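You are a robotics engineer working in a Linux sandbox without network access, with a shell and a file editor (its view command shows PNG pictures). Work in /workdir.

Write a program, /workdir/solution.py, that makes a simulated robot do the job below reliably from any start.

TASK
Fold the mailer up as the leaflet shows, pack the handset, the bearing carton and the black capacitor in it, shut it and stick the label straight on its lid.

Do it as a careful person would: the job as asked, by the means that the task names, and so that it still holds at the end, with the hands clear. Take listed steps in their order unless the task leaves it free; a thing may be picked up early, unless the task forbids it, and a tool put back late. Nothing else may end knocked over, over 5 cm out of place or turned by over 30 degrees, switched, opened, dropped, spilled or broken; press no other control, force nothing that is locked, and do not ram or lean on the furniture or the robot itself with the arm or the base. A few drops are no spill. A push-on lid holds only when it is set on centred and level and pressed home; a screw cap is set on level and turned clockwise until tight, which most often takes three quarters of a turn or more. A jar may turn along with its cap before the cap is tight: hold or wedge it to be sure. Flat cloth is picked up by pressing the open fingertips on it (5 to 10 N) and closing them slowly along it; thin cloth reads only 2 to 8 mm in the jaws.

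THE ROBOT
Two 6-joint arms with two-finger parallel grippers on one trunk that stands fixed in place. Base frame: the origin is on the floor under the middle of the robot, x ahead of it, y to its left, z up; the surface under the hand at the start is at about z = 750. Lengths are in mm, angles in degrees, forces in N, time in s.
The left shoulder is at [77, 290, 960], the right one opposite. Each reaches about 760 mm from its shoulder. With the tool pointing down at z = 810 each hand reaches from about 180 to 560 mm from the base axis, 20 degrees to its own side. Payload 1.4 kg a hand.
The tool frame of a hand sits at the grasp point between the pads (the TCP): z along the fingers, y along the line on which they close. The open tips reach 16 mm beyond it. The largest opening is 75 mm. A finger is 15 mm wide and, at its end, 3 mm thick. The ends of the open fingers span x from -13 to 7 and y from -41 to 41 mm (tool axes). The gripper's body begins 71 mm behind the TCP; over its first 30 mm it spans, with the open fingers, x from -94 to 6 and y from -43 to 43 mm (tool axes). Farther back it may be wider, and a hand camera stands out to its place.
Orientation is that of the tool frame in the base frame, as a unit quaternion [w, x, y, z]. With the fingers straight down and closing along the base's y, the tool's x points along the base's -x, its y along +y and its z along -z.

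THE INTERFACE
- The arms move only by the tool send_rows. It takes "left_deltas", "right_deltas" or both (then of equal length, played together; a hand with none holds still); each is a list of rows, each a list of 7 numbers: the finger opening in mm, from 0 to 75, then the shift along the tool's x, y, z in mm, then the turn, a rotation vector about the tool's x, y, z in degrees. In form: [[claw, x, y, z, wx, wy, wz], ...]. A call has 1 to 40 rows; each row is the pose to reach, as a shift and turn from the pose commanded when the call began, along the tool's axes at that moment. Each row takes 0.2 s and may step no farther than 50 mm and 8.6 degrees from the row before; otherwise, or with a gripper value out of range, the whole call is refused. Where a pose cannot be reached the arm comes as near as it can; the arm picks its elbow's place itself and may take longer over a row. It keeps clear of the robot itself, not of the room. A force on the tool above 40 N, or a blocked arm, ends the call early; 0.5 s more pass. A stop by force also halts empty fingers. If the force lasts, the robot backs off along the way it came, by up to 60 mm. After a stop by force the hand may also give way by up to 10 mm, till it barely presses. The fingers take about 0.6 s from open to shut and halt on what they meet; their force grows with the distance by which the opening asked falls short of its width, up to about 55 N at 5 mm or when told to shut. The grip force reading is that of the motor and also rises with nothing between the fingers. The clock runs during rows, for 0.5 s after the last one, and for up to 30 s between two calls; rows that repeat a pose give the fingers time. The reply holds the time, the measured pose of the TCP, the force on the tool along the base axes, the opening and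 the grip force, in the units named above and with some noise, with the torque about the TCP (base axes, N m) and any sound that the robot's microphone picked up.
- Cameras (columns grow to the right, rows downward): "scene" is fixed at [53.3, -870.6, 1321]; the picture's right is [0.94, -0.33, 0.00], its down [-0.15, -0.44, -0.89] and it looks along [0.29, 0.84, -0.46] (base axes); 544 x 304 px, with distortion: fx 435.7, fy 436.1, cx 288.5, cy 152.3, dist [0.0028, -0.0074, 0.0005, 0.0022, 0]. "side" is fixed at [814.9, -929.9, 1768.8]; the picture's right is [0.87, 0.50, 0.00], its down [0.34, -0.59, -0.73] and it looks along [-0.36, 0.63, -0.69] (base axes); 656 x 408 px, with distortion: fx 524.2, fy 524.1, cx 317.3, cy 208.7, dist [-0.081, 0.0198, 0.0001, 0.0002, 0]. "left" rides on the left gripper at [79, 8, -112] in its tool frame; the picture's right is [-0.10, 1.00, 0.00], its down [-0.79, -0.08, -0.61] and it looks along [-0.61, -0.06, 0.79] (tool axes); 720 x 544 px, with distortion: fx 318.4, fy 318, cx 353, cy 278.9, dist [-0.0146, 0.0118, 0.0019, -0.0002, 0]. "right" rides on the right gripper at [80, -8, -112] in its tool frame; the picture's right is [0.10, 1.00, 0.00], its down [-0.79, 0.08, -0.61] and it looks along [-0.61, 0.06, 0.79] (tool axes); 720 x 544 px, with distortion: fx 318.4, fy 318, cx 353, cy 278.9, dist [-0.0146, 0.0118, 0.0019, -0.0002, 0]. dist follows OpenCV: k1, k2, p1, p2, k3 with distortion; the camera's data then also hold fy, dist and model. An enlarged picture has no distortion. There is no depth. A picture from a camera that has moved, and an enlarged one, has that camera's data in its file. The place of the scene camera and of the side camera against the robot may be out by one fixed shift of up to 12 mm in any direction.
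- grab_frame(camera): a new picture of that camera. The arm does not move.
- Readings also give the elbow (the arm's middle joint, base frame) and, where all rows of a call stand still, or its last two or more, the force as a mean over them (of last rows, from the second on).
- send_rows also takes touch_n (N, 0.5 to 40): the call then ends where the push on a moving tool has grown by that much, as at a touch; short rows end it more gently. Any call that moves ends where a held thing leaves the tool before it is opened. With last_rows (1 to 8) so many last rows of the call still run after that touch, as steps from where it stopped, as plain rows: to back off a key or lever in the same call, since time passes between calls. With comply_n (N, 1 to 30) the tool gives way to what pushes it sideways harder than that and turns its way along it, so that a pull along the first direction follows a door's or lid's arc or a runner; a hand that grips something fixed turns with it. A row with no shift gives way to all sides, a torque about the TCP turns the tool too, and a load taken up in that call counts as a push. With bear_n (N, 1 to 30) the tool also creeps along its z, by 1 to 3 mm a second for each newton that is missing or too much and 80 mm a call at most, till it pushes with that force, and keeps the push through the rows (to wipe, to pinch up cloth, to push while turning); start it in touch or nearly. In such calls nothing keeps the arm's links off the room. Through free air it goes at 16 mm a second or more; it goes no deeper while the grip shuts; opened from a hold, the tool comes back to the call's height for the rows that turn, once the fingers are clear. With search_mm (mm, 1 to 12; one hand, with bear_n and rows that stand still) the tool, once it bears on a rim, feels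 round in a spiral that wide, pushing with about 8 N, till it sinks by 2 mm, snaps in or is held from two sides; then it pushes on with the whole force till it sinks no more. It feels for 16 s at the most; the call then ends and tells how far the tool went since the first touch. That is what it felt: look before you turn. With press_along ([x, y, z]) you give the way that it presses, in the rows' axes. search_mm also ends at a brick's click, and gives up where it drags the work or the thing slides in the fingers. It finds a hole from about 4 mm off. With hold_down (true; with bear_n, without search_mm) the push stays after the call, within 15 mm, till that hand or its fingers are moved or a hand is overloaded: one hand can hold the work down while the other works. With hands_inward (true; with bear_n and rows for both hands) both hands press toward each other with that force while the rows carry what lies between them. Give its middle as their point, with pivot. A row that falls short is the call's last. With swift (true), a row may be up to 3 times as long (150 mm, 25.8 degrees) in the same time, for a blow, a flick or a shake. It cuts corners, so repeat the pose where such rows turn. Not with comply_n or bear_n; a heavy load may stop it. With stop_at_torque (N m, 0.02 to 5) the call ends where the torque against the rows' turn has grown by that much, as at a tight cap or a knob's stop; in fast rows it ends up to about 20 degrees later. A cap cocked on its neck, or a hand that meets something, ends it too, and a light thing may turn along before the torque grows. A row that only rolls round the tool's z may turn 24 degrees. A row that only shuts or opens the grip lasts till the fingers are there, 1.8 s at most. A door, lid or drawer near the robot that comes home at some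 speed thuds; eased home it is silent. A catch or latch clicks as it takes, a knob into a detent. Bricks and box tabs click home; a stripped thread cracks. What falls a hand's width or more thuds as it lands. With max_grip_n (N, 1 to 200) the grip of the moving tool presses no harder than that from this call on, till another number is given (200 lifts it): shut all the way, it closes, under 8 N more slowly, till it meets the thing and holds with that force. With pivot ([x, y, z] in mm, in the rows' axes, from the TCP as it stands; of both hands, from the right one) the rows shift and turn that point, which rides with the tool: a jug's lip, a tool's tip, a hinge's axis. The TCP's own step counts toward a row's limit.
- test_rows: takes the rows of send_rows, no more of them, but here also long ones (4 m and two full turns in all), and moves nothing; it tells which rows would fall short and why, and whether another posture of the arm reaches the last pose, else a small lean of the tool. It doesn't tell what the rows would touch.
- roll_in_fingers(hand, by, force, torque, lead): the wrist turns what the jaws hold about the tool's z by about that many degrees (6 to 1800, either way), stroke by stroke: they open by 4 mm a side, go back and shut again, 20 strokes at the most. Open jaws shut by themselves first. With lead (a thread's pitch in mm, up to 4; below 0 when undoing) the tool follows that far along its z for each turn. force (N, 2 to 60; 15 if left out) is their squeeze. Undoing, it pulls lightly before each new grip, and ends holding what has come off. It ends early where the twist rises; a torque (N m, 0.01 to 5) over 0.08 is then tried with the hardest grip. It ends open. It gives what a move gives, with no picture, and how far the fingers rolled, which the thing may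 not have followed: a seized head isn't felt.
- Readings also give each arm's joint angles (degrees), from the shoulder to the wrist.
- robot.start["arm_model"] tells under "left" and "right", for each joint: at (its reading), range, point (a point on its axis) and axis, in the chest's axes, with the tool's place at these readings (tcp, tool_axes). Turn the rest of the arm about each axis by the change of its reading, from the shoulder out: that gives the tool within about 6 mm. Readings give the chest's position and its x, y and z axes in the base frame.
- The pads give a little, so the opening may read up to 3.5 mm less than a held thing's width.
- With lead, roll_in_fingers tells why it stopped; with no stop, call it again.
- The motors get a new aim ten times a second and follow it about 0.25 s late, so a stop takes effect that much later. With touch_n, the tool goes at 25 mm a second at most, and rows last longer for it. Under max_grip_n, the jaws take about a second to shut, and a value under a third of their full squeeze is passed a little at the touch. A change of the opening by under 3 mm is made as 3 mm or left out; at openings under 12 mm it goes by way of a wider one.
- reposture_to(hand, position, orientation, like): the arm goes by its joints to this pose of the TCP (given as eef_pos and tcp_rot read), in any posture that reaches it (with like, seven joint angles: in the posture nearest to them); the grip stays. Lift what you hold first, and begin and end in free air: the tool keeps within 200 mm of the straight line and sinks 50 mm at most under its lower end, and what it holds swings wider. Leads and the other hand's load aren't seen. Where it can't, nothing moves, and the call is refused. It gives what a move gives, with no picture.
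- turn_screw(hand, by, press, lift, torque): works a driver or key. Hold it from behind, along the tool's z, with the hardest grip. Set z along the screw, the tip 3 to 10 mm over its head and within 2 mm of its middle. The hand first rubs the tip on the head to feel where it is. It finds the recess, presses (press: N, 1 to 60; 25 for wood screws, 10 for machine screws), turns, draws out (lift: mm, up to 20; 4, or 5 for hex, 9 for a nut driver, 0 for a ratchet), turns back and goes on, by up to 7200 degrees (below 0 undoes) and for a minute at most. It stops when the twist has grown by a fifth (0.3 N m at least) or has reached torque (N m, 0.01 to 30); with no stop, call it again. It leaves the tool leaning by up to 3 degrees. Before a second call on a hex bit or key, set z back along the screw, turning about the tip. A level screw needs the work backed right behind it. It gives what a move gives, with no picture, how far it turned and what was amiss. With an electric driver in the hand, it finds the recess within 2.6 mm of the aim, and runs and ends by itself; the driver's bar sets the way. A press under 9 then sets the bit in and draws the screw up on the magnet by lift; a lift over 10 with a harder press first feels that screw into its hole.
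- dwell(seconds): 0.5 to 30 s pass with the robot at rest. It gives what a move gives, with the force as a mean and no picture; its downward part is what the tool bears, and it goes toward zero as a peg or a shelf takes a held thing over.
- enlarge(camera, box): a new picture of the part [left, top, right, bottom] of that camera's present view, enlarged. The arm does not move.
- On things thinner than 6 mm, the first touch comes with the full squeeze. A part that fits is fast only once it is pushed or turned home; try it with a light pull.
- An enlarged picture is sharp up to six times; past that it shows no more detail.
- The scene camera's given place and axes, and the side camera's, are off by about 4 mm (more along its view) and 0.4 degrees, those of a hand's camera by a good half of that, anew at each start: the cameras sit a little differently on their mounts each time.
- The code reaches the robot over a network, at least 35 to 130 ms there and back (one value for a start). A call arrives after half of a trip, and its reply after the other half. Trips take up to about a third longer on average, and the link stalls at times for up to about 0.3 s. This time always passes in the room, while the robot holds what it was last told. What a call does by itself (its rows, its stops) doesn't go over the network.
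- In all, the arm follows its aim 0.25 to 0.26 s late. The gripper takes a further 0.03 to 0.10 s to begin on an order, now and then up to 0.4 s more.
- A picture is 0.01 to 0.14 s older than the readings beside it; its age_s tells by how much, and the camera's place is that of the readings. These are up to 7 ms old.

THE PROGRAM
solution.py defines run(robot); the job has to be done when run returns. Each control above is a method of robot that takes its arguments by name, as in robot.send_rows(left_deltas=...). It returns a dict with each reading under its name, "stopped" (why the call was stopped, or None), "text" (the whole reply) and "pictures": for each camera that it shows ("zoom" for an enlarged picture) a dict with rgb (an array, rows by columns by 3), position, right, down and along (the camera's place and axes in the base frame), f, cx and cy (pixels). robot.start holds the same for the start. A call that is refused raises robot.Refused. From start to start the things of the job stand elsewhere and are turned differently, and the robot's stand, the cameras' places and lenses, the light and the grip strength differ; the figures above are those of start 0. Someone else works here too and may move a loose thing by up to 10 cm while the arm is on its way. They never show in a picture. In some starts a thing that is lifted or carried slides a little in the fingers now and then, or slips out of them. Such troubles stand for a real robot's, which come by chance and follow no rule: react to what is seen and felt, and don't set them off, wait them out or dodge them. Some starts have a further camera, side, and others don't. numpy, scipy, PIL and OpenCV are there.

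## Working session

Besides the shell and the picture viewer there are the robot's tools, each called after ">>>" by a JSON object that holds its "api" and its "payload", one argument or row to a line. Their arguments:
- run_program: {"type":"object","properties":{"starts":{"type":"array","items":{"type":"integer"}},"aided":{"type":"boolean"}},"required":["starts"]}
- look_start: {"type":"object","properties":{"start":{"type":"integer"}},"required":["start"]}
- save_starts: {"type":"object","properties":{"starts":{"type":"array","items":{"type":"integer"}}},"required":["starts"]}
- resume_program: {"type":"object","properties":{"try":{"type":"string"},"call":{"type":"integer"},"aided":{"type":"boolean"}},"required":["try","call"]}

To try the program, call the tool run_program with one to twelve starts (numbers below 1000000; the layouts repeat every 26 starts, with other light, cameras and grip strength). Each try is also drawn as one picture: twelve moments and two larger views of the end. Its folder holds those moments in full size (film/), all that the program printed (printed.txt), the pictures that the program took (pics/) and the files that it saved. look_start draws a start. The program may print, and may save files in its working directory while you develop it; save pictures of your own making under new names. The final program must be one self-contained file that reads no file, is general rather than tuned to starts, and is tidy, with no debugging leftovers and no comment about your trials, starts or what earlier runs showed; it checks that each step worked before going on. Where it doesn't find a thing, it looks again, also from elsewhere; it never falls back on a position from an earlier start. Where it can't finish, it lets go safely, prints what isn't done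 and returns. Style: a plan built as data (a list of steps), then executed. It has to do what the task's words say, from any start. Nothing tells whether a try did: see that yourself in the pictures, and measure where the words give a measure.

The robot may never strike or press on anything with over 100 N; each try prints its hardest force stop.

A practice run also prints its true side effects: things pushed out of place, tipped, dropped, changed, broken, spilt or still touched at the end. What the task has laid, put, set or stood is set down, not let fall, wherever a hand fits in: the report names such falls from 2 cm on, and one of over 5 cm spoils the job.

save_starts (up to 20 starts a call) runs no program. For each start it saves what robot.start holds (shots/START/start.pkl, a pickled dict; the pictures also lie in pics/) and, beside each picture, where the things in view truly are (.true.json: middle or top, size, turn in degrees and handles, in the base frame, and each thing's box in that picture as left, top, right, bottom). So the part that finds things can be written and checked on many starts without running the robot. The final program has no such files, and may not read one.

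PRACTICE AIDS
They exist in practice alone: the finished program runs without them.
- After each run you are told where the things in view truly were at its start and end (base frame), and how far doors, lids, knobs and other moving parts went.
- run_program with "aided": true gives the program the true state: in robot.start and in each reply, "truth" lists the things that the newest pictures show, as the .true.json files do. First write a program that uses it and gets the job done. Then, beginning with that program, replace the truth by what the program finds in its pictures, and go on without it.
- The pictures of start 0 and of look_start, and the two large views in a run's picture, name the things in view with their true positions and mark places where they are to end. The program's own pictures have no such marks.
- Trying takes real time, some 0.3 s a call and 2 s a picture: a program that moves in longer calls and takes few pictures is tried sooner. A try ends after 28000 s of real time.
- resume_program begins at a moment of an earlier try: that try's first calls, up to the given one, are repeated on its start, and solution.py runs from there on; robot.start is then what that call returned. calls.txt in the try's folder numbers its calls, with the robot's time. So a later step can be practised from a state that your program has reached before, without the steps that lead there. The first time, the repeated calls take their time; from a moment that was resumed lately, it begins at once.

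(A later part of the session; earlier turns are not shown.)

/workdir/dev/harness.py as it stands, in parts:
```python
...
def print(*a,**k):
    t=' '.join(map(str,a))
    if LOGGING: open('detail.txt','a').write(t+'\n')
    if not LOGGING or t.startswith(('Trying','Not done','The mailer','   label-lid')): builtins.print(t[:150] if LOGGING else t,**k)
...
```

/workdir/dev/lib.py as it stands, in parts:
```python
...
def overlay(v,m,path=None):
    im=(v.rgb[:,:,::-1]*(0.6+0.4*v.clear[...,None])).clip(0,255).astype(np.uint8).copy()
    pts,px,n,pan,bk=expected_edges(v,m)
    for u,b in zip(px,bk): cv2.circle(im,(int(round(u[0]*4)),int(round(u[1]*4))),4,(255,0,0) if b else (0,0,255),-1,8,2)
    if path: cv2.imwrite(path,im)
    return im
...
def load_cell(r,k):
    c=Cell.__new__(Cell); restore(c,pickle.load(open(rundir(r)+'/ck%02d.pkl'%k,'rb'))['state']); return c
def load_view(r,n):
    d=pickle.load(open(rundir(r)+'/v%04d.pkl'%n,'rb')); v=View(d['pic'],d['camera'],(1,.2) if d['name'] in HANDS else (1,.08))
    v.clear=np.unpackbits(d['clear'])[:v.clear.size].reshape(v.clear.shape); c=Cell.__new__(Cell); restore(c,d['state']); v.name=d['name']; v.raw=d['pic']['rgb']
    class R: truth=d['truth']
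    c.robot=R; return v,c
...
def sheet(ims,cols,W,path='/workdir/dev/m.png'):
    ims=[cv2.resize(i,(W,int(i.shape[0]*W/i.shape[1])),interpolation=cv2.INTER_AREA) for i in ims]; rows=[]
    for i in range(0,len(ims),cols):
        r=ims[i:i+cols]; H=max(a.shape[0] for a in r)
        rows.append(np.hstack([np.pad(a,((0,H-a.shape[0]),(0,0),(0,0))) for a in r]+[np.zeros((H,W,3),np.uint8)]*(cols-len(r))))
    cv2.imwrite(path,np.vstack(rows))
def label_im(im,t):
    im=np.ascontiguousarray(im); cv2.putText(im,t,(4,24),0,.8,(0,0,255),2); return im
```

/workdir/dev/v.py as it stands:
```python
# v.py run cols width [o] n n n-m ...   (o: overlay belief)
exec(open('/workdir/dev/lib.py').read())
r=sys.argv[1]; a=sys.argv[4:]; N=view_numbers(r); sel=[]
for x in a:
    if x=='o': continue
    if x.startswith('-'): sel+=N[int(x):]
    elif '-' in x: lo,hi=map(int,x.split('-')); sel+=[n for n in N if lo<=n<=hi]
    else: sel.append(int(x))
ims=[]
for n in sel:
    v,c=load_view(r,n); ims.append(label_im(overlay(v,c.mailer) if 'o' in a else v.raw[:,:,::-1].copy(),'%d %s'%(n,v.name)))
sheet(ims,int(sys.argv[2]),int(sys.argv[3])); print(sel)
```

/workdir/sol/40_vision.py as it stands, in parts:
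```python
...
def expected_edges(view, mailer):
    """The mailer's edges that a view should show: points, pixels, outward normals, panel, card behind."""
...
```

```bash
cd /workdir && cat sol/80_fold.py
```

```text
# ---------------------------------------------------------------------------- lifting the blank off the board

OVERHANG = 35
SEESAW_TILT = 17
FRONT_BENDS = (70, 64, 58, 52)
FIRST_BEND = 64
BACK_BENDS = (160, 156, 152)
UPRIGHT = 74        # from this angle on, the side walls will draw a wall or an ear upright
PIN_LEAVES = 125
WING_SPOT = (186, 120)


def overhang(cell, floor):
    """How far the front wall's right corner stands out over the board's edge."""
    return cell.edge - apply(floor, (-118, -83, 0))[0]


def tipping_yaws(cell):
    """Between these yaws the left hand reaches the wing and the right one keeps clear of the robot's stand."""
    return np.interp(cell.edge, (250, 350), (-19.5, -16)), np.interp(cell.edge, (200, 250), (-7.5, -3))


def ready_to_tip(cell, floor):
    least, most = tipping_yaws(cell)
    return abs(overhang(cell, floor) - OVERHANG) < 8 and least < yaw_of(floor) < most


@lru_cache(maxsize=None)
def blank_rim():
    """Points on the flat blank's outline that a fingertip can stand beside, and the outward directions."""
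    points, outward = (np.vstack(part) for part in zip(*map(panel_edges, PANELS)))
    covered = lambda spots: np.any([inside(panel[3], spots) for panel in PANELS.values()], axis=0)
    along = np.cross(UP, outward)
    rim = ~covered(points + 4 * outward)
    free = rim.copy()
    for sideways in (-14, 0, 14):
        free &= covered(points - 3 * outward + sideways * along)
        for out in (5, 18, 30):
            free &= ~covered(points + out * outward + sideways * along)
    return points[rim], points[free], outward[free]


def slide_room(cell, floor, pivot, angle):
    """How near the blank comes to anything else while it turns about a pivot."""
    things = [apply(T, block_cloud((-l / 2, l / 2), (-w / 2, w / 2), (0, 0), 15))
              for name, T in cell.items.items() for l, w, _ in [ITEMS[name][0]]]
    things = np.vstack(things + [apply(cell.label, block_cloud(*FEEDER[:2], (0, 0), 15))])[:, :2]
    rooms = []
    for part in np.linspace(0, angle, int(abs(angle) / 6) + 2)[1:]:
        moved = about(pivot, rz(part)) @ floor
        rim = apply(moved, blank_rim()[0][::2])[:, :2]
        rooms += [np.linalg.norm(rim[:, None] - things, axis=2).min(), cell.edge + BOARD_DEPTH + 25 - rim[:, 0].max(),
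                  rim[:, 0].min() - cell.edge + 90]
    return min(rooms)


def turns_that_ready(cell, floor):
    """Turns about a point of the blank that leave it ready to be tipped: (cost, pivot, angle)."""
    spots = [(0, 198), (0, 160), (0, 110), (0, 50), (0, -50), (0, -110), (0, -160), (0, -198), (-90, 105), (-90, 0),
             (87, 105), (87, 0), (87, -105), (185, 105), (185, 0), (185, -105)]
    turns = []
    for pivot in apply(floor, np.c_[spots, np.full(len(spots), CARD / 2)]):
        angles = np.arange(*np.add(tipping_yaws(cell), (2, -2)), 0.25) - yaw_of(floor)
        misses = np.array([abs(overhang(cell, about(pivot, rz(a)) @ floor) - OVERHANG) for a in angles])
        if misses.min() < 2 and pivot[0] > cell.edge + 25:
            angle = angles[misses.argmin()]
            room = slide_room(cell, floor, pivot, angle)
            end = about(pivot, rz(angle)) @ floor
            cost = max(0, 25 - room) ** 2 / 10 + 0.5 * abs(yaw_of(end) + 11) + 0.05 * abs(end[1, 3]) + 0.1 * abs(angle)
            turns.append((cost, pivot, angle))
    return sorted(turns, key=lambda turn_: turn_[0])


def turns_toward_ready(cell):
    """The turns to try next, best first; where one will not do, the first of two."""
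    floor = cell.mailer.floor
    turns = turns_that_ready(cell, floor)
    if turns and turns[0][0] < 25:
        return turns
    for spot, yaw in product(product((-30, 30, 87, 150), (-60, 0, 60)), (-35, -20, 0, 12)):
        pivot, angle = apply(floor, (*spot, CARD / 2)), yaw - yaw_of(floor)
        second = turns_that_ready(cell, about(pivot, rz(angle)) @ floor) if abs(angle) > 4 else []
        if second:
            cost = max(0, 25 - slide_room(cell, floor, pivot, angle)) ** 2 / 10 + 0.1 * abs(angle)
            turns.append((8 + cost + second[0][0], pivot, angle))
    return sorted(turns, key=lambda turn_: turn_[0])


def plan_turn(cell, pivot, angle):
    """Which hand pushes the blank's edge to turn it, its poses, and the ways that it pushes."""
    _, points, outward = blank_rim()
    points, outward = apply(cell.mailer.floor, points), outward @ cell.mailer.floor[:3, :3].T
    ways = np.sign(angle) * np.cross(UP, points - pivot)
    levers = np.linalg.norm(ways, axis=1)
    square = -(ways * outward).sum(1) / levers
    motions = [about(pivot, rz(a)) for a in np.linspace(0, angle, int(abs(angle) / 12) + 2)]
    for i in np.argsort(-square ** 4 * np.minimum(levers, 300))[:40:3]:
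        spots = [apply(motion, (*points[i, :2], BOARD_Z)) for motion in motions]
        pushes = [-motion[:3, :3] @ outward[i] for motion in motions]
        if square[i] < 0.8 or min(spot[0] for spot in spots) < cell.edge + 20:
            continue
        hand = 'left' if np.mean(spots, axis=0)[1] > pivot[1] else 'right'

        def place(rotation, k):
            j = max(0, k - 2)
            T = standing(spots[j], rotation)
            T = pose(-pushes[j] * (((apply(T, FINGER_ENDS) - spots[j]) @ pushes[j]).max() + 9 * (k < 2))) @ T
            return raised(T, 25 * (k == 0)) if abs(rotation[:, 2] @ pushes[j]) < 0.4 else None

        rotations = leaning(cell, (0, 15, 30))
        scenes = [cell.obstacles(hand, without=('other hand',))] * (len(spots) + 2)
        try:
            poses = cell.choose(hand, rotations, place, scenes, change=swivel_costs(rotations),
                                penalties=np.array([10 * (1 + R[2, 2]) for R in rotations]))
        except Trouble:
            continue
        pin = pin_pose(cell, OTHER[hand], [pivot], toward=(0, -SIGN[hand], 3), without=('other hand',), beside=swept_by(cell, hand, poses))
        return hand, poses[1:], pushes, pin
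    raise Trouble('no edge of the blank can be pushed')


def look_at_flat_blank(cell, hand, doubt=(15, 15, 0.3, 0.2, 0.2, 5)):
    cell.travel(hand, cell.vantage(hand, cell.mailer.point('floor', 0, 40 * SIGN[hand]), 300))
    cell.look([hand], floor_doubt=doubt)


def slide_to_edge(cell):
    """Turn the blank about a fingertip until its right front corner stands out over the board's edge."""
    for _ in range(6):
        if ready_to_tip(cell, cell.mailer.floor):
            return
        for _, pivot, angle in turns_toward_ready(cell)[:12]:
            try:
                hand, poses, pushes, pin = plan_turn(cell, pivot, angle)
                break
            except Trouble:
                continue
        else:
            break
        park(cell, hand)
        come_down(cell, OTHER[hand], pin, 7)
        come_down(cell, hand, poses[0], 4)
        force = 3.0
        cell.glide(hand, poses[1:], force * np.array(pushes) - 4 * UP, 50)
        for _ in range(2):
            force = float(np.clip(force + 0.8 * cell.push_force(hand, pushes[-1]), 1, 10))
            cell.glide(hand, poses[-1:], force * pushes[-1] - 4 * UP, 50)
        lift_off(cell, hand)
        lift_off(cell, OTHER[hand])
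        cell.mailer = cell.mailer.moved(about(pivot, rz(angle)))
        park(cell, OTHER[hand])
        look_at_flat_blank(cell, hand)
    raise Trouble('the blank cannot be slid to the edge of the board')


def tipped(cell, tilt):
    return cell.mailer.moved(about((cell.edge, 0, BOARD_Z), ry(-tilt)))


def tip_blank(cell):
    """Press the overhanging corner down, so that the lid rises off the board."""
    spot = (-108, -72, CARD / 2)
    flat, high = cell.mailer, tipped(cell, SEESAW_TILT)
    T = pin_pose(cell, 'right', [flat.point('front', *spot)], [high], leans=(0, 12, 24, 34), without=('other hand',))
    park(cell, 'right')
    cell.travel('left', cell.vantage('left', high.point('lid', 130, 60), 280, heading=-70, lean=40, mailer=tipped(cell, 30),
                                     beside=swept_by(cell, 'right', [T, raised(T, 25)])))
    come_down(cell, 'right', T, 1)
    lowered = pose(high.point('front', *spot) - flat.point('front', *spot)) @ T
    push_through(cell, 'right', [lowered], [-4 * UP], speed=20)
    cell.mailer = high
    cell.look(['left'], floor_doubt=(8, 8, 10, 2, 7, 3))


def drawn_in(cell):
    return pose((max(0, 250 - cell.edge), 0, 0))


def laid_flat(cell):
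    """The tipped blank with its floor back on the board, clear of the robot's stand."""
    normal = cell.mailer.floor[:3, 2]
    back = about((cell.edge, cell.mailer.floor[1, 3], BOARD_Z), turn(np.degrees(np.cross(normal, UP))))
    return cell.mailer.moved(drawn_in(cell) @ back).level()


def hinged(flat, angle):
    """The blank swung up about its front crease."""
    return Mailer(flat.floor @ about(PANELS['front'][1], ry(-angle)), flat.angles | {'front': angle})


def take_wing(cell):
    """Take the raised blank by its left wing, with a grip that can swing it far up."""
    flat = laid_flat(cell)
    plan = lambda bend: pinch_poses(cell, 'left', 'left wing', WING_SPOT, [cell.mailer, hinged(flat, 28), hinged(flat, bend)],
                                    range(-100, -39, 3), [27], [-1], 75, ('other hand',))
    pinch(cell, 'left', first_way(plan, FRONT_BENDS)[1], 75)
    cell.mailer = cell.mailer.folded({'left wing': 27})
    lift_off(cell, 'right')


def bend_front_wall(cell):
    """Hold the front wall down and swing the rest up, so that the wall will stand off the board."""
    flat, follow = laid_flat(cell), holding(cell, 'left', 'left wing')
    cell.mailer = hinged(flat, 16)
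    cell.glide('left', [follow(cell.mailer)])

    def plan(bend):
        states = [hinged(flat, angle) for angle in np.linspace(16, bend, 5)]
        poses = [follow(state) for state in states]
        if joint_margin(cell.arms['left'].readings_for(poses[-1])) < 2:
            raise Trouble('the left hand cannot swing the blank up')
        spots = [flat.point('front', -70, y, CARD / 2) for y in (45, 25)]
        return states, poses, pin_pose(cell, 'right', spots, states, beside=swept_by(cell, 'left', poses))

    states, poses, pin = first_way(plan, FRONT_BENDS)
    come_down(cell, 'right', pin, PIN_FORCE + 2)
    cell.glide('left', poses[1:], [2.7 * state.floor[:3, 2] for state in states[1:]], wait=3)
    cell.glide('left', poses[:1:-1], ZERO, 90)
    lift_off(cell, 'right')
    cell.glide('left', poses[1:2])
    cell.mailer = states[1].folded({'front': sprung_back(states[-1].angles['front']) - 2})


def carry(cell, hand, panel, wish, suits, lift=35):
    """Carry the mailer by a held panel to the free place that is nearest to a wish (x, y, yaw) and suits."""
    arm, start, follow = cell.arms[hand], cell.mailer, holding(cell, hand, panel)
    here = place_of(start)
    moved = lambda place: start.moved(lying(*place) @ inv(lying(*here)))
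    things = cKDTree(cell.obstacles(hand, without=('other hand', *PANELS)))
    cloud = apply(inv(lying(*here)), thinned(np.vstack([start.cloud(), Mailer(lying(*here), start.angles).cloud()]), 10))
    room = lambda floor: things.query(apply(floor, cloud), distance_upper_bound=30)[0].min()
    least = min(12, room(lying(*here)) - 2)
    places = [here] + [place for place in product(wish[0] + np.arange(-45, 46, 15), wish[1] + np.arange(-120, 121, 15),
                                                  wish[2] + np.arange(-12, 13, 6)) if place[0] > cell.edge + 75]
    costs = [off_place(place, wish) + 3 * max(0, 30 - room(lying(*place))) + 15 * (place != here) for place in places]
    for _, place in sorted(zip(costs, places))[:60]:
        floors = [raised(blend(lying(*here), lying(*place), t), lift) for t in np.linspace(0, 1, 6)] + [lying(*place)]
        poses = [follow(start.moved(floor @ inv(lying(*here)))) for floor in floors] if place != here else []
        if all(joint_margin(arm.readings_for(T)) > 4 and room(floor) > least for T, floor in zip(poses, floors)) and suits(place):
            if poses:
                cell.glide(hand, poses, ZERO, 80)
            cell.mailer = moved(place)
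            return
    raise Trouble('there is no good place for the mailer')


def back_swing(cell, mailer, start, end, opening=0):
    """The states in which the back wall is folded over, and the poses of the hand that holds the wing."""
    states = stages(mailer.folded({'back': start}), 'back', PIN_LEAVES, 16)
    states += stages(states[-1], 'back', end, 10)[1:]
    return states, pinch_poses(cell, 'left', 'left wing', WING_SPOT, states, range(-135, -94, 5), range(-30, 41, 5),
                               [-1], opening, ('other hand',))


def work_place(cell):
    """Where both hands have room to work on the blank: x, y and yaw."""
    return 425, max(np.clip(cell.end - 380, -50, 0), cell.label[1, 3] + 310), 0


def place_off_feeder(cell):
    """Far enough from the label's feeder for the right hand to get under the right flap."""
    return 425, max(work_place(cell)[1], cell.label[1, 3] + 390), 0


def packing_place(cell):
    return 425, min(work_place(cell)[1], 0), 0


def off_place(place, wish):
    return abs(np.subtract(place, wish)) @ (1, 0.5, 2)


def place_of(mailer):
    return *mailer.floor[:2, 3], mailer.yaw()


def carry_blank(cell):
    suits = lambda place: possible(back_swing, cell, Mailer(lying(*place), cell.mailer.angles), FIRST_BEND, BACK_BENDS[1])
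    watch(cell, 'right')
    carry(cell, 'left', 'left wing', work_place(cell), suits)
    watch(cell, 'right')
    cell.look(['right'], {'front': 5, 'back': 3, 'lid': 3}, (8, 8, 8, 3, 3, 3))


def floor_points(cell, *spots):
    return [cell.mailer.point('floor', x, y, CARD / 2) for x, y in spots]


def pin_under_lid(cell):
    states = stages(cell.mailer.folded({'back': 70}), 'back', PIN_LEAVES, 10)
    points = floor_points(cell, (5, -50), (0, -68), (-10, -60), (-20, -60))
    return pin_pose(cell, 'right', points, states, (35, 43, 51), (-0.5, -1, 1))


def swing_wing(cell):
    follow, states = holding(cell, 'left', 'left wing'), stages(cell.mailer, 'back', FIRST_BEND, 12)[1:]
    cell.glide('left', [follow(state) for state in states], [3.4 * state.poses['lid'][:3, 2] for state in states])
    cell.mailer = states[-1]


def bend_back_wall(cell):
    """Press the floor down and swing the wing up as far as this grip allows."""
    high, follow = cell.mailer, holding(cell, 'left', 'left wing')
    front = high.point('floor', -56, 0)
    flat = Mailer(lying(*front[:2], high.yaw()) @ pose((56, 0, 0)), high.angles)
    lowering = [Mailer(blend(high.floor, flat.floor, t), flat.angles | {'back': 32 * t}) for t in (0.33, 0.67, 1)]
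    cell.mailer = lowering[-1]
    T = pin_under_lid(cell)
    cell.mailer = high
    presses = [pose(apply(state.floor @ inv(flat.floor), apply(T, TIP)) - apply(T, TIP)) @ T for state in (high, *lowering)]
    cell.travel('right', raised(presses[0], 25), 0)
    cell.glide('right', presses[:1])
    cell.drive({'right': cell.path_through('right', presses[1:], -8 * UP),
                'left': cell.path_through('left', [follow(state) for state in lowering])}, 40)
    cell.glide('right', [T], -PIN_FORCE * UP)
    cell.mailer = lowering[-1]
    swing_wing(cell)
    snap(cell, 'swung', ('side',)); tipinfo(cell, 'left'); tipinfo(cell, 'right')


def retake_wing(cell):
    """Take the wing again if it was lost while the lid was still low."""
    if not cell.pinches('left') and cell.mailer.angles['back'] < 50:
        states = stages(cell.mailer, 'back', FIRST_BEND, 22)
        bend = cell.mailer.angles['left wing'] + 12
        grip = pinch_poses(cell, 'left', 'left wing', WING_SPOT, states, range(-120, -39, 4), [bend], [-1], 50, ('other hand',))[1]
        come_down(cell, 'right', pin_under_lid(cell), PIN_FORCE)
        pinch(cell, 'left', grip, 50)
        cell.mailer = cell.mailer.folded({'left wing': bend})
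        swing_wing(cell)


def raise_back_wall(cell):
    """Shift the grip and fold the lid far over the floor; the finger that holds the floor leaves on the way."""
    if cell.pinches('left'):
        states, poses = first_way(lambda end: back_swing(cell, cell.mailer, FIRST_BEND, end), BACK_BENDS)
        cell.grip('left', 14)
        cell.glide('left', poses[:1], 3 * states[0].poses['lid'][:3, 2])
    else:
        states, (_, _, *poses) = first_way(lambda end: back_swing(cell, cell.mailer, cell.mailer.angles['back'], end, 50), BACK_BENDS)
        come_down(cell, 'right', pin_under_lid(cell), PIN_FORCE)
        pinch(cell, 'left', poses[0], 50)
    squeeze(cell, 'left', PINCH_FORCE + 10)
    snap(cell, 'regrasped', ('side',)); tipinfo(cell, 'left'); tipinfo(cell, 'right')
    pinned = sum(state.angles['back'] <= PIN_LEAVES for state in states)
    forces = [3.8 * state.poses['lid'][:3, 2] - 2 * UP for state in states]
    cell.glide('left', poses[1:pinned], forces[1:pinned])
    cell.mailer = states[pinned - 1]
    snap(cell, 'pin leaves', ('side',)); tipinfo(cell, 'left'); tipinfo(cell, 'right')
    T = cell.arms['right'].target()
    cell.glide('right', [T, backed(raised(T, 8), 110)], ZERO, 90)
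    cell.mailer = states[-1]
    watch(cell, 'right')
    snap(cell, 'unpinned')
    cell.glide('left', poses[pinned:], -5 * UP, wait=1)
    snap(cell, 'over', ('scene', 'side', 'right')); tipinfo(cell, 'left')
    cell.wait(4)
    rest = sum(state.angles['back'] < 86 for state in states)
    cell.glide('left', poses[rest:][::-1], ZERO)
    cell.mailer = states[rest].folded({'left wing': 0})
    let_go(cell, 'left')
    cell.mailer = cell.mailer.folded({'back': 88})
    watch(cell, 'left')
    cell.look(HANDS, {'back': 10, 'lid': 6, 'left wing': 12})


def raise_front_wall(cell):
    """Hold the blank down and push the wall over in line with that finger, so that the blank does not turn."""
    states = stages(cell.mailer, 'front', overfold(87))
    T = pin_pose(cell, 'left', floor_points(cell, (26, 93), (22, 93)), states, (34, 42, 51), (0.2, 1, 0))
    come_down(cell, 'left', T, PIN_FORCE + 2)
    fold_over(cell, 'right', 'front', [(-107, 62), (-98, 62)], 87, UPRIGHT, {'back': 3, 'left front ear': 10, 'right front ear': 10})
    lift_off(cell, 'left')
    watch(cell, 'left')
    cell.look(HANDS, {'front': 3, 'back': 3, 'left front ear': 5, 'right front ear': 5})


def hold_box(cell, hand):
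    """Pinch the front wall on the hand's own side and press the box onto the board."""
    if cell.pinches(hand):
        return
    s = SIGN[hand]
    states = [cell.mailer, tilted(cell.mailer, OTHER[hand], CURL[0][0])]
    plan = lambda lean: pinch_poses(cell, hand, 'front', (-102, 41 * s), states, [-s * lean], [89], opening=30)
    grip = first_way(plan, (45, 38, 30))[1]
    pinch(cell, hand, grip)
    cell.glide(hand, [grip], -PIN_FORCE * UP)
    cell.mailer = cell.mailer.folded({'front': 89})
    cell.look(HANDS, {'front': 3}, HELD_DOWN)


def release_box(cell, hand):
    if cell.pinches(hand):
        cell.glide(hand, [cell.arms[hand].target()], ZERO)
        let_go(cell, hand)
    watch(cell, hand)
    cell.look(HANDS, {'front': 3, 'back': 3, 'lid': 3})


def shift_box(cell, hand, place):
    """Draw the held box to a place, unless it is about there."""
    wish = place(cell)
    if off_place(place_of(cell.mailer), wish) > 20 or place_of(cell.mailer)[1] < wish[1] - 12:
        park(cell, OTHER[hand])
        cell.glide(hand, [cell.arms[hand].target()], ZERO)
        carry(cell, hand, 'front', wish, lambda found: found[1] > wish[1] - 12, 4)
        cell.glide(hand, [cell.arms[hand].target()], -PIN_FORCE * UP)
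        watch(cell, OTHER[hand])
        cell.look(HANDS, {'front': 3, 'back': 3, 'lid': 3})


def fold_back_ear(cell, side):
    """Push low, lest the wall tips the ear into the flap, and rub downward at the end, lest the wall falls back."""
    s, box = SIDES[side], cell.mailer
    rotations = [aim(box.yaw() - s * heading, lean, s * spin)
                 for heading, lean, spin in product(range(0, 106, 15), (25, 35, 45, 55, 62), range(45, 136, 15))]
    lid = box.folded({'back': box.angles['back'] + 4}).cloud(set(PANELS) - {'lid', 'tuck', f'{side} wing'})
    fold_over(cell, side, f'{side} back ear', [(x, 116 * s) for x in (77, 77, 68)], 92, UPRIGHT, {'back': 10, 'front': 2},
              rotations=rotations, beside=lid)


def fold_front_ear(cell, side):
    fold_over(cell, side, f'{side} front ear', [(-73, 120 * SIDES[side])], 88, UPRIGHT, {'back': 3, 'front': 2})


def square_back_wall(cell, side):
    """A folded wall gives easily backward; push it upright again by the lid's wing."""
    if cell.mailer.angles['back'] > 84:
        return
    wing = f'{side} wing'
    states = stages(cell.mailer, 'back', 95, 10)
    forces = [1.2 * state.poses[wing][:3, 2] for state in states]
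    poses = sweep_poses(cell, side, wing, (180, 100 * SIDES[side]), states, forces, leaning(cell, (45, 57, 70)))
    cell.travel(side, poses[0], 0)
    cell.glide(side, poses[1:3])
    cell.glide(side, poses[3:], forces[1:], 40, wait=0.6)
    cell.mailer = states[-1]
    snap(cell, 'squared'); tipinfo(cell, side)
    cell.glide(side, poses[-2::-1], ZERO)
    cell.mailer = cell.mailer.folded({'back': 88})
    watch(cell, side)
    cell.look(HANDS, {'back': 10, 'lid': 5, wing: 14}, HELD_DOWN)


# How high the holder lifts a side flap's end, and the angles of its outer and inner wall.
CURL = ((57, 0, 0), (36, 9, 7), (16, 18, 13), (0, 28, 20), (0, 45, 28), (0, 62, 34), (0, 78, 38), (0, 90, 42))
# The inner wall's angle, the opening of the jaws and how far they lean in over the box.
ROLL = ((42, 52, 14), (70, 54, 14), (92, 54, 14), (112, 48, 12), (135, 38, 7), (157, 22, 0))
ROLL_AGAIN = ((100, 54, -4), (118, 46, 0), *ROLL[-2:])
FLAP_END = 212


def tilted(mailer, side, lift):
    """The box with the end of one side flap lifted; it rests on the other side's wall, or on its flap's end."""
    s, rest = SIDES[side], 87 if mailer.angles[f'{OTHER[side]} outer'] > 45 else FLAP_END
    return Mailer(mailer.floor @ about((0, -rest * s, 0), rx(s * np.degrees(lift / (rest + FLAP_END)))), mailer.angles)


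def curled(mailer, side, outer, inner):
    return mailer.folded({f'{side} outer': outer, f'{side} top': inner / 2, f'{side} inner': inner / 2})


def curl_of(mailer, side):
    return mailer.angles[f'{side} outer'], mailer.angles[f'{side} top'] + mailer.angles[f'{side} inner']


def rolled_in(cell, side):
    return np.greater(curl_of(cell.mailer, side), (83, 164)).all()


def curl_forces(states, side):
    return np.array([state.poses[f'{side} inner'][:3, 2] * (1 + state.angles[f'{side} inner'] / 14) for state in states])


def roll_poses(cell, side, steps):
    """How the jaws straddle a raised wall while one finger rolls its inner wall over; the last pose squeezes it."""
    s, box = SIDES[side], cell.mailer
    states = [curled(box, side, 90, inner) for inner, _, _ in steps] + [curled(box, side, 90, 180)]
    handled = tuple(f'{side} {part}' for part in ('outer', 'top', 'inner', 'front ear', 'back ear'))

    def place(lean, k):
        R = box.floor[:3, :3] @ rx(-s * steps[k][2] if k < len(steps) else 0) @ aim(0, lean, 0)
        if k == len(steps):
            return standing(box.point('floor', 0, 83.5 * s, 22), R)
        touch = standing(states[k].point(f'{side} inner', 0, 191 * s, -CARD / 2), R, -states[k].poses[f'{side} inner'][:3, 2])
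        return touch @ pose((0, s * steps[k][1] / 2, 0))

    return states, cell.choose(side, range(8, 37, 4), place, [cell.obstacles(side, state, handled) for state in states],
                               [opening for _, opening, _ in steps] + [10], forces=[ZERO] * len(steps) + [-20 * UP])


def seat_tabs(cell, hand, T):
    """Squeeze the rolled wall shut and slide the fingers down it till both tabs click into the floor."""
    wanted = cell.clicks + 2
    for force in (7, 10, 7, 12):
        cell.arms[hand].opening = 0
        insist(cell, hand, T, ZERO, 20, wait=1.2, max_grip_n=15)
        T = T @ pose((0, -cell.miss(hand) @ T[:3, 1], 0))
        snap(cell, 'squeezed', (OTHER[hand],)); tipinfo(cell, hand)
        insist(cell, hand, raised(T, -14), -1.8 * force * UP, 15, wait=0.6, max_grip_n=force)
        snap(cell, 'slid', (OTHER[hand],)); tipinfo(cell, hand)
        cell.glide(hand, [cell.arms[hand].tool()], ZERO)
        if cell.clicks >= wanted:
            return
        cell.grip(hand, 16)
        cell.glide(hand, [raised(T, 4)])
    raise Trouble('the tabs do not click into the floor')


def lift_flap(cell, side, follow):
    """Tilt the held box till its flap is seen high enough for a fingertip to get under it; gives the lift that took."""
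    holder, box, lift = OTHER[side], cell.mailer, CURL[0][0]
    cell.mailer = tilted(box, side, lift)
    cell.glide(holder, [follow(box)], ZERO)
    for _ in range(4):
        cell.glide(holder, [follow(tilted(box, side, lift))], ZERO)
        cell.settle(holder)
        cell.look(HANDS, {'front': 3, f'{side} outer': 2, f'{holder} outer': 2}, (3, 3, 4, 4, 4, 2))
        lack = BOARD_Z + CURL[0][0] - cell.mailer.point(f'{side} inner', 0, FLAP_END * SIDES[side])[2]
        report(cell, 'tilt %.1f lack %.1f' % (lift, lack))
        if lack < 6:
            return lift
        lift += min(25, lack)
    raise Trouble(f'the {side} flap does not come off the board')


def curl_flap(cell, side, follow, ending):
    """Get a fingertip under a side flap, tilting the box while the flap lies low, and push the flap upright."""
    holder, box, (outer, inner) = OTHER[side], cell.mailer, curl_of(cell.mailer, side)
    steps = CURL if outer < 18 else [(0, min(outer, 70), inner)] + [step for step in CURL if step[1] > min(outer, 70) + 6]
    states = [tilted(curled(box, side, *angles), side, lift) for lift, *angles in steps]
    lowered, forces = sum(lift > 0 for lift, _, _ in steps), curl_forces(states, side)
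    scale = lift_flap(cell, side, follow) / CURL[0][0] if lowered else 0
    poses = sweep_poses(cell, side, f'{side} inner', (0, 191 * SIDES[side]), states, forces, ending=ending[:3, :3])
    cell.travel(side, poses[0], 0)
    cell.glide(side, poses[1:3])
    if lowered:
        lowering = [follow(tilted(box, side, scale * lift)) for lift, _, _ in CURL[1:lowered + 1]]
        cell.drive({side: cell.path_through(side, poses[3:lowered + 3], forces[1:lowered + 1]),
                    holder: cell.path_through(holder, lowering)}, 40)
        cell.glide(holder, [follow(box)], -PIN_FORCE * UP)
    cell.glide(side, poses[lowered + 3:], forces[lowered + 1:])
    cell.arms[side].opening = 13


def raise_sprung_wall(cell, side, straddle):
    """Straddle a rolled wall that has sprung open, as it lies, and swing it upright."""
    point, axis = cell.mailer.hinge(f'{side} outer')
    poses = [about(point, turn(axis * (angle - 90))) @ straddle for angle in spaced(curl_of(cell.mailer, side)[0] - 6, 90, 12)]
    cell.travel(side, backed(poses[0], 50), ROLL_AGAIN[0][1])
    cell.glide(side, poses[:1])
    cell.glide(side, poses[1:], -2 * SIDES[side] * cell.mailer.floor[:3, 1], 40)


def roll_side(cell, side):
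    """Raise the side wall, roll its inner wall in over the ears and squeeze it home."""
    holder, box = OTHER[side], cell.mailer
    follow, steps = holding(cell, holder, 'front', True), ROLL if curl_of(box, side)[1] < 60 else ROLL_AGAIN
    rolled, rolls = roll_poses(cell, side, steps)
    if steps is ROLL:
        curl_flap(cell, side, follow, rolls[0])
    else:
        raise_sprung_wall(cell, side, rolls[0])
    drift = pose((cell.arms[holder].tip() - apply(follow(box), TIP)) * (1, 1, 0))
    forces = curl_forces(rolled, side) - 2.5 * SIDES[side] * box.floor[:3, 1]
    for k, (inner, opening, _) in enumerate(steps):
        cell.mailer = rolled[k].moved(drift)
        snap(cell, 'rolling', ()) if k == 0 else 0; tipinfo(cell, side)
        insist(cell, side, drift @ rolls[k], forces[k] if inner < 120 else -3 * UP, 40, opening=opening)
    cell.glide(holder, [cell.arms[holder].tool()], -2 * UP)
    cell.mailer = rolled[-1].moved(drift)
    seat_tabs(cell, side, drift @ rolls[-1])
    let_go(cell, side, 30, 75)
    watch(cell, side)
    cell.look(HANDS, {f'{side} outer': 3, f'{side} inner': 8, 'back': 2, 'lid': 3}, HELD_DOWN)
```

```bash
cd /workdir && for s in 303 313 317 320; do echo "== $s"; grep -A1 -E "squeezed|slid\]|SOUND" runs/087_start$s/detail.txt | grep -v "^--" | cut -c1-250 | sed -E 's/M \[[^]]*\] yaw [-0-9.]+ //; s/front .* (L|R)O /\1O /' | head -30; done; grep SOUND runs/087_start300/detail.txt; python3 dev/v.py 087_start306 3 640 o 179 180 181 && cp dev/m.png /tmp/a306.png && python3 dev/v.py 087_start309 3 640 o 71 72 75 && cp dev/m.png /tmp/a309.png && python3 -c "
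from PIL import Image
a,b=Image.open('/tmp/a306.png'),Image.open('/tmp/a309.png'); M=Image.new('RGB',(a.width,a.height+b.height)); M.paste(a,(0,0)); M.paste(b,(0,a.height)); M.save('/tmp/a.png')"
```

```text
== 303
   [490 t451 squeezed] (true [426.3  -2.3 763. ] -1 tilt 0) LO 90/90 LT 90/78 LI 90/103
   [490 ] l tip(m) [-1.6 84.6 24.6] miss [ 1.5 -1.   2.5] F [ 1.3 -1.2 -1.4] w 6.0
   SOUND 492 heard click, click
   [493 t457 slid] (true [426.3  -2.3 763. ] -1 tilt 0) LO 90/90 LT 90/88 LI 90/92
   [493 ] l tip(m) [ 0.6 84.5  6.6] miss [-0.6  0.1  6.5] F [-1.9 -0.5 10.1] w 6.4
   [646 t580 squeezed] (true [423.   72.8 763. ] -1 tilt 0) RO 90/90 RT 90/73 RI 90/107
   [646 ] r tip(m) [ -0.7 -84.   24.7] miss [0.6 0.4 2.3] F [ 0.4  1.3 -1.8] w 6.0
   SOUND 648 heard click, click
   [649 t587 slid] (true [423.   72.8 763. ] -1 tilt 0) RO 90/90 RT 90/88 RI 90/92
   [649 ] r tip(m) [  0.  -84.2   9.1] miss [-0.1  0.2  4. ] F [-2.1 -0.7 11.4] w 6.4
== 313
   [485 t441 squeezed] (true [424.4  -1.8 763. ] -1 tilt 0) LO 90/90 LT 90/73 LI 90/107
   [485 ] l tip(m) [-0.9 84.9 25.1] miss [ 0.8 -1.3  2. ] F [-0.4 -0.1 -0.4] w 6.1
   SOUND 487 heard click, click
   [488 t447 slid] (true [424.4  -1.8 763. ] -1 tilt 0) LO 90/90 LT 90/88 LI 90/92
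   [488 ] l tip(m) [ 0.8 85.2  6.1] miss [-0.8 -0.3  6.9] F [-1.2 -0.2 10. ] w 6.3
   [641 t575 squeezed] (true [423.4  20.2 763. ] -0 tilt 0) RO 90/90 RT 90/74 RI 90/106
   [641 ] r tip(m) [ -0.  -83.1  25.7] miss [-0.1 -0.5  1.3] F [ 1.6  2.2 -1.2] w 6.1
   SOUND 643 heard click, click
   [644 t582 slid] (true [423.4  20.2 763. ] -0 tilt 0) RO 90/90 RT 90/88 RI 90/92
   [644 ] r tip(m) [  0.4 -82.6   6.4] miss [-0.6 -0.5  6.7] F [-0.8 -0.6 10.3] w 6.3
== 317
   [428 t396 squeezed] (true [434.1 -40.7 763. ] 3 tilt 0) LO 90/90 LT 90/72 LI 90/108
   [428 ] l tip(m) [-1.7 84.6 25.3] miss [ 1.7 -0.9  1.8] F [-1.  -1.2 -1.5] w 6.0
   SOUND 430 heard click, click
   [431 t403 slid] (true [434.1 -40.7 763. ] 3 tilt 0) LO 90/90 LT 90/89 LI 90/92
   [431 ] l tip(m) [-1.  84.3  6.8] miss [0.9 0.4 6.3] F [-1.5 -0.3  9.8] w 6.2
   [582 t528 squeezed] (true [424.2 -24.7 763. ] -0 tilt 0) RO 90/90 RT 90/72 RI 90/108
   [582 ] r tip(m) [ -1.3 -84.3  26.2] miss [1.2 0.8 0.8] F [ 1.3  0.3 -2.1] w 6.0
   SOUND 584 heard click, click
   [585 t534 slid] (true [424.2 -24.7 763. ] -0 tilt 0) RO 90/90 RT 90/88 RI 90/92
   [585 ] r tip(m) [  0.8 -84.1   8.1] miss [-0.9 -0.2  4.9] F [-1.3  0.4 10.3] w 6.2
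== 320
   [463 t432 squeezed] (true [429.  -3. 763.] -0 tilt 0) LO 90/90 LT 90/77 LI 90/103
   [463 ] l tip(m) [-2.5 83.7 24.4] miss [ 2.4 -0.1  2.6] F [ 2.5 -1.6 -0.8] w 6.1
   SOUND 465 heard click, click
   [466 t438 slid] (true [429.  -3. 763.] -0 tilt 0) LO 90/90 LT 90/88 LI 90/92
   [466 ] l tip(m) [-1.9 83.4  4.9] miss [1.9 0.3 8.1] F [-0.2 -0.1 10.4] w 6.4
   [619 t563 squeezed] (true [421.1  24.1 763. ] -0 tilt 0) RO 90/90 RT 90/78 RI 90/102
   [619 ] r tip(m) [ -2.  -81.8  24.8] miss [ 1.9 -1.8  2.3] F [ 1.7  2.1 -1.3] w 6.1
   SOUND 621 heard click, click
   [622 t569 slid] (true [421.1  24.1 763. ] -0 tilt 0) RO 90/90 RT 90/88 RI 90/92
   [622 ] r tip(m) [ -2.  -81.3   3.6] miss [ 2.  -0.3  9.4] F [-0.4 -0.9  9. ] w 6.4
   SOUND 928 heard click, click
[179, 180, 181]Traceback (most recent call last):
  File "/workdir/dev/v.py", line 11, in <module>
    v,c=load_view(r,n); ims.append(label_im(overlay(v,c.mailer) if 'o' in a else v.raw[:,:,::-1].copy(),'%d %s'%(n,v.name)))
        ~~~~~~~~~^^^^^
  File "<string>", line 24, in load_view
FileNotFoundError: [Errno 2] No such file or directory: '/workdir/runs/087_start309/v0071.pkl'
```

View /tmp/a.png

```text
The path /tmp/a.png does not exist. Please provide a valid path.
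```

```bash
cd /workdir && python3 - <<'E'
exec(open('/workdir/dev/lib.py').read())
import os
for d in sorted(glob.glob('/workdir/runs/08[0-7]_start*')):
    r=os.path.basename(d)
    if os.path.exists(d+'/ck02.pkl'): print(r,list(load_cell(r,2).corrections))
ims=[]
for r,ns in (('087_start306',(179,180,181)),('087_start309',(51,72,73))):
    for n in ns:
        v,c=load_view(r,n); ims.append(label_im(overlay(v,c.mailer),'%s %d %s %d'%(r[-3:],n,v.name,len(expected_edges(v,c.mailer)[0]))))
sheet(ims,3,640,'/tmp/a.png')
E
```

```text
080_start10 ['scene', 'side']
080_start12 ['scene', 'side']
080_start15 ['scene', 'side']
080_start18 ['scene', 'side']
080_start2 ['scene', 'side']
080_start20 ['scene', 'side']
080_start21 ['scene', 'side']
080_start24 ['scene', 'side']
080_start4 ['scene', 'side']
080_start6 ['scene', 'side']
080_start8 ['scene', 'side']
080_start9 ['scene', 'side']
081_start0 ['scene', 'side']
081_start1 ['scene', 'side']
081_start10 ['scene', 'side']
081_start11 ['scene', 'side']
081_start12 ['scene', 'side']
081_start13 ['scene', 'side']
081_start19 ['scene', 'side']
081_start21 ['scene', 'side']
081_start22 ['scene', 'side']
081_start5 ['scene', 'side']
081_start7 ['scene', 'side']
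081_start9 ['scene', 'side']
082_start10 ['scene', 'side']
082_start11 ['scene', 'side']
082_start12 ['scene', 'side']
082_start19 ['scene', 'side']
082_start21 ['scene', 'side']
082_start22 ['scene', 'side']
082_start28 ['scene', 'side']
082_start29 ['scene', 'side']
082_start32 ['scene', 'side']
082_start33 ['scene', 'side']
082_start49 ['scene', 'side']
082_start50 ['scene', 'side']
087_start300 ['scene']
087_start303 ['scene']
087_start306 ['scene']
087_start309 []
087_start313 ['scene']
087_start317 ['scene']
087_start320 ['scene']
087_start323 ['scene']
```

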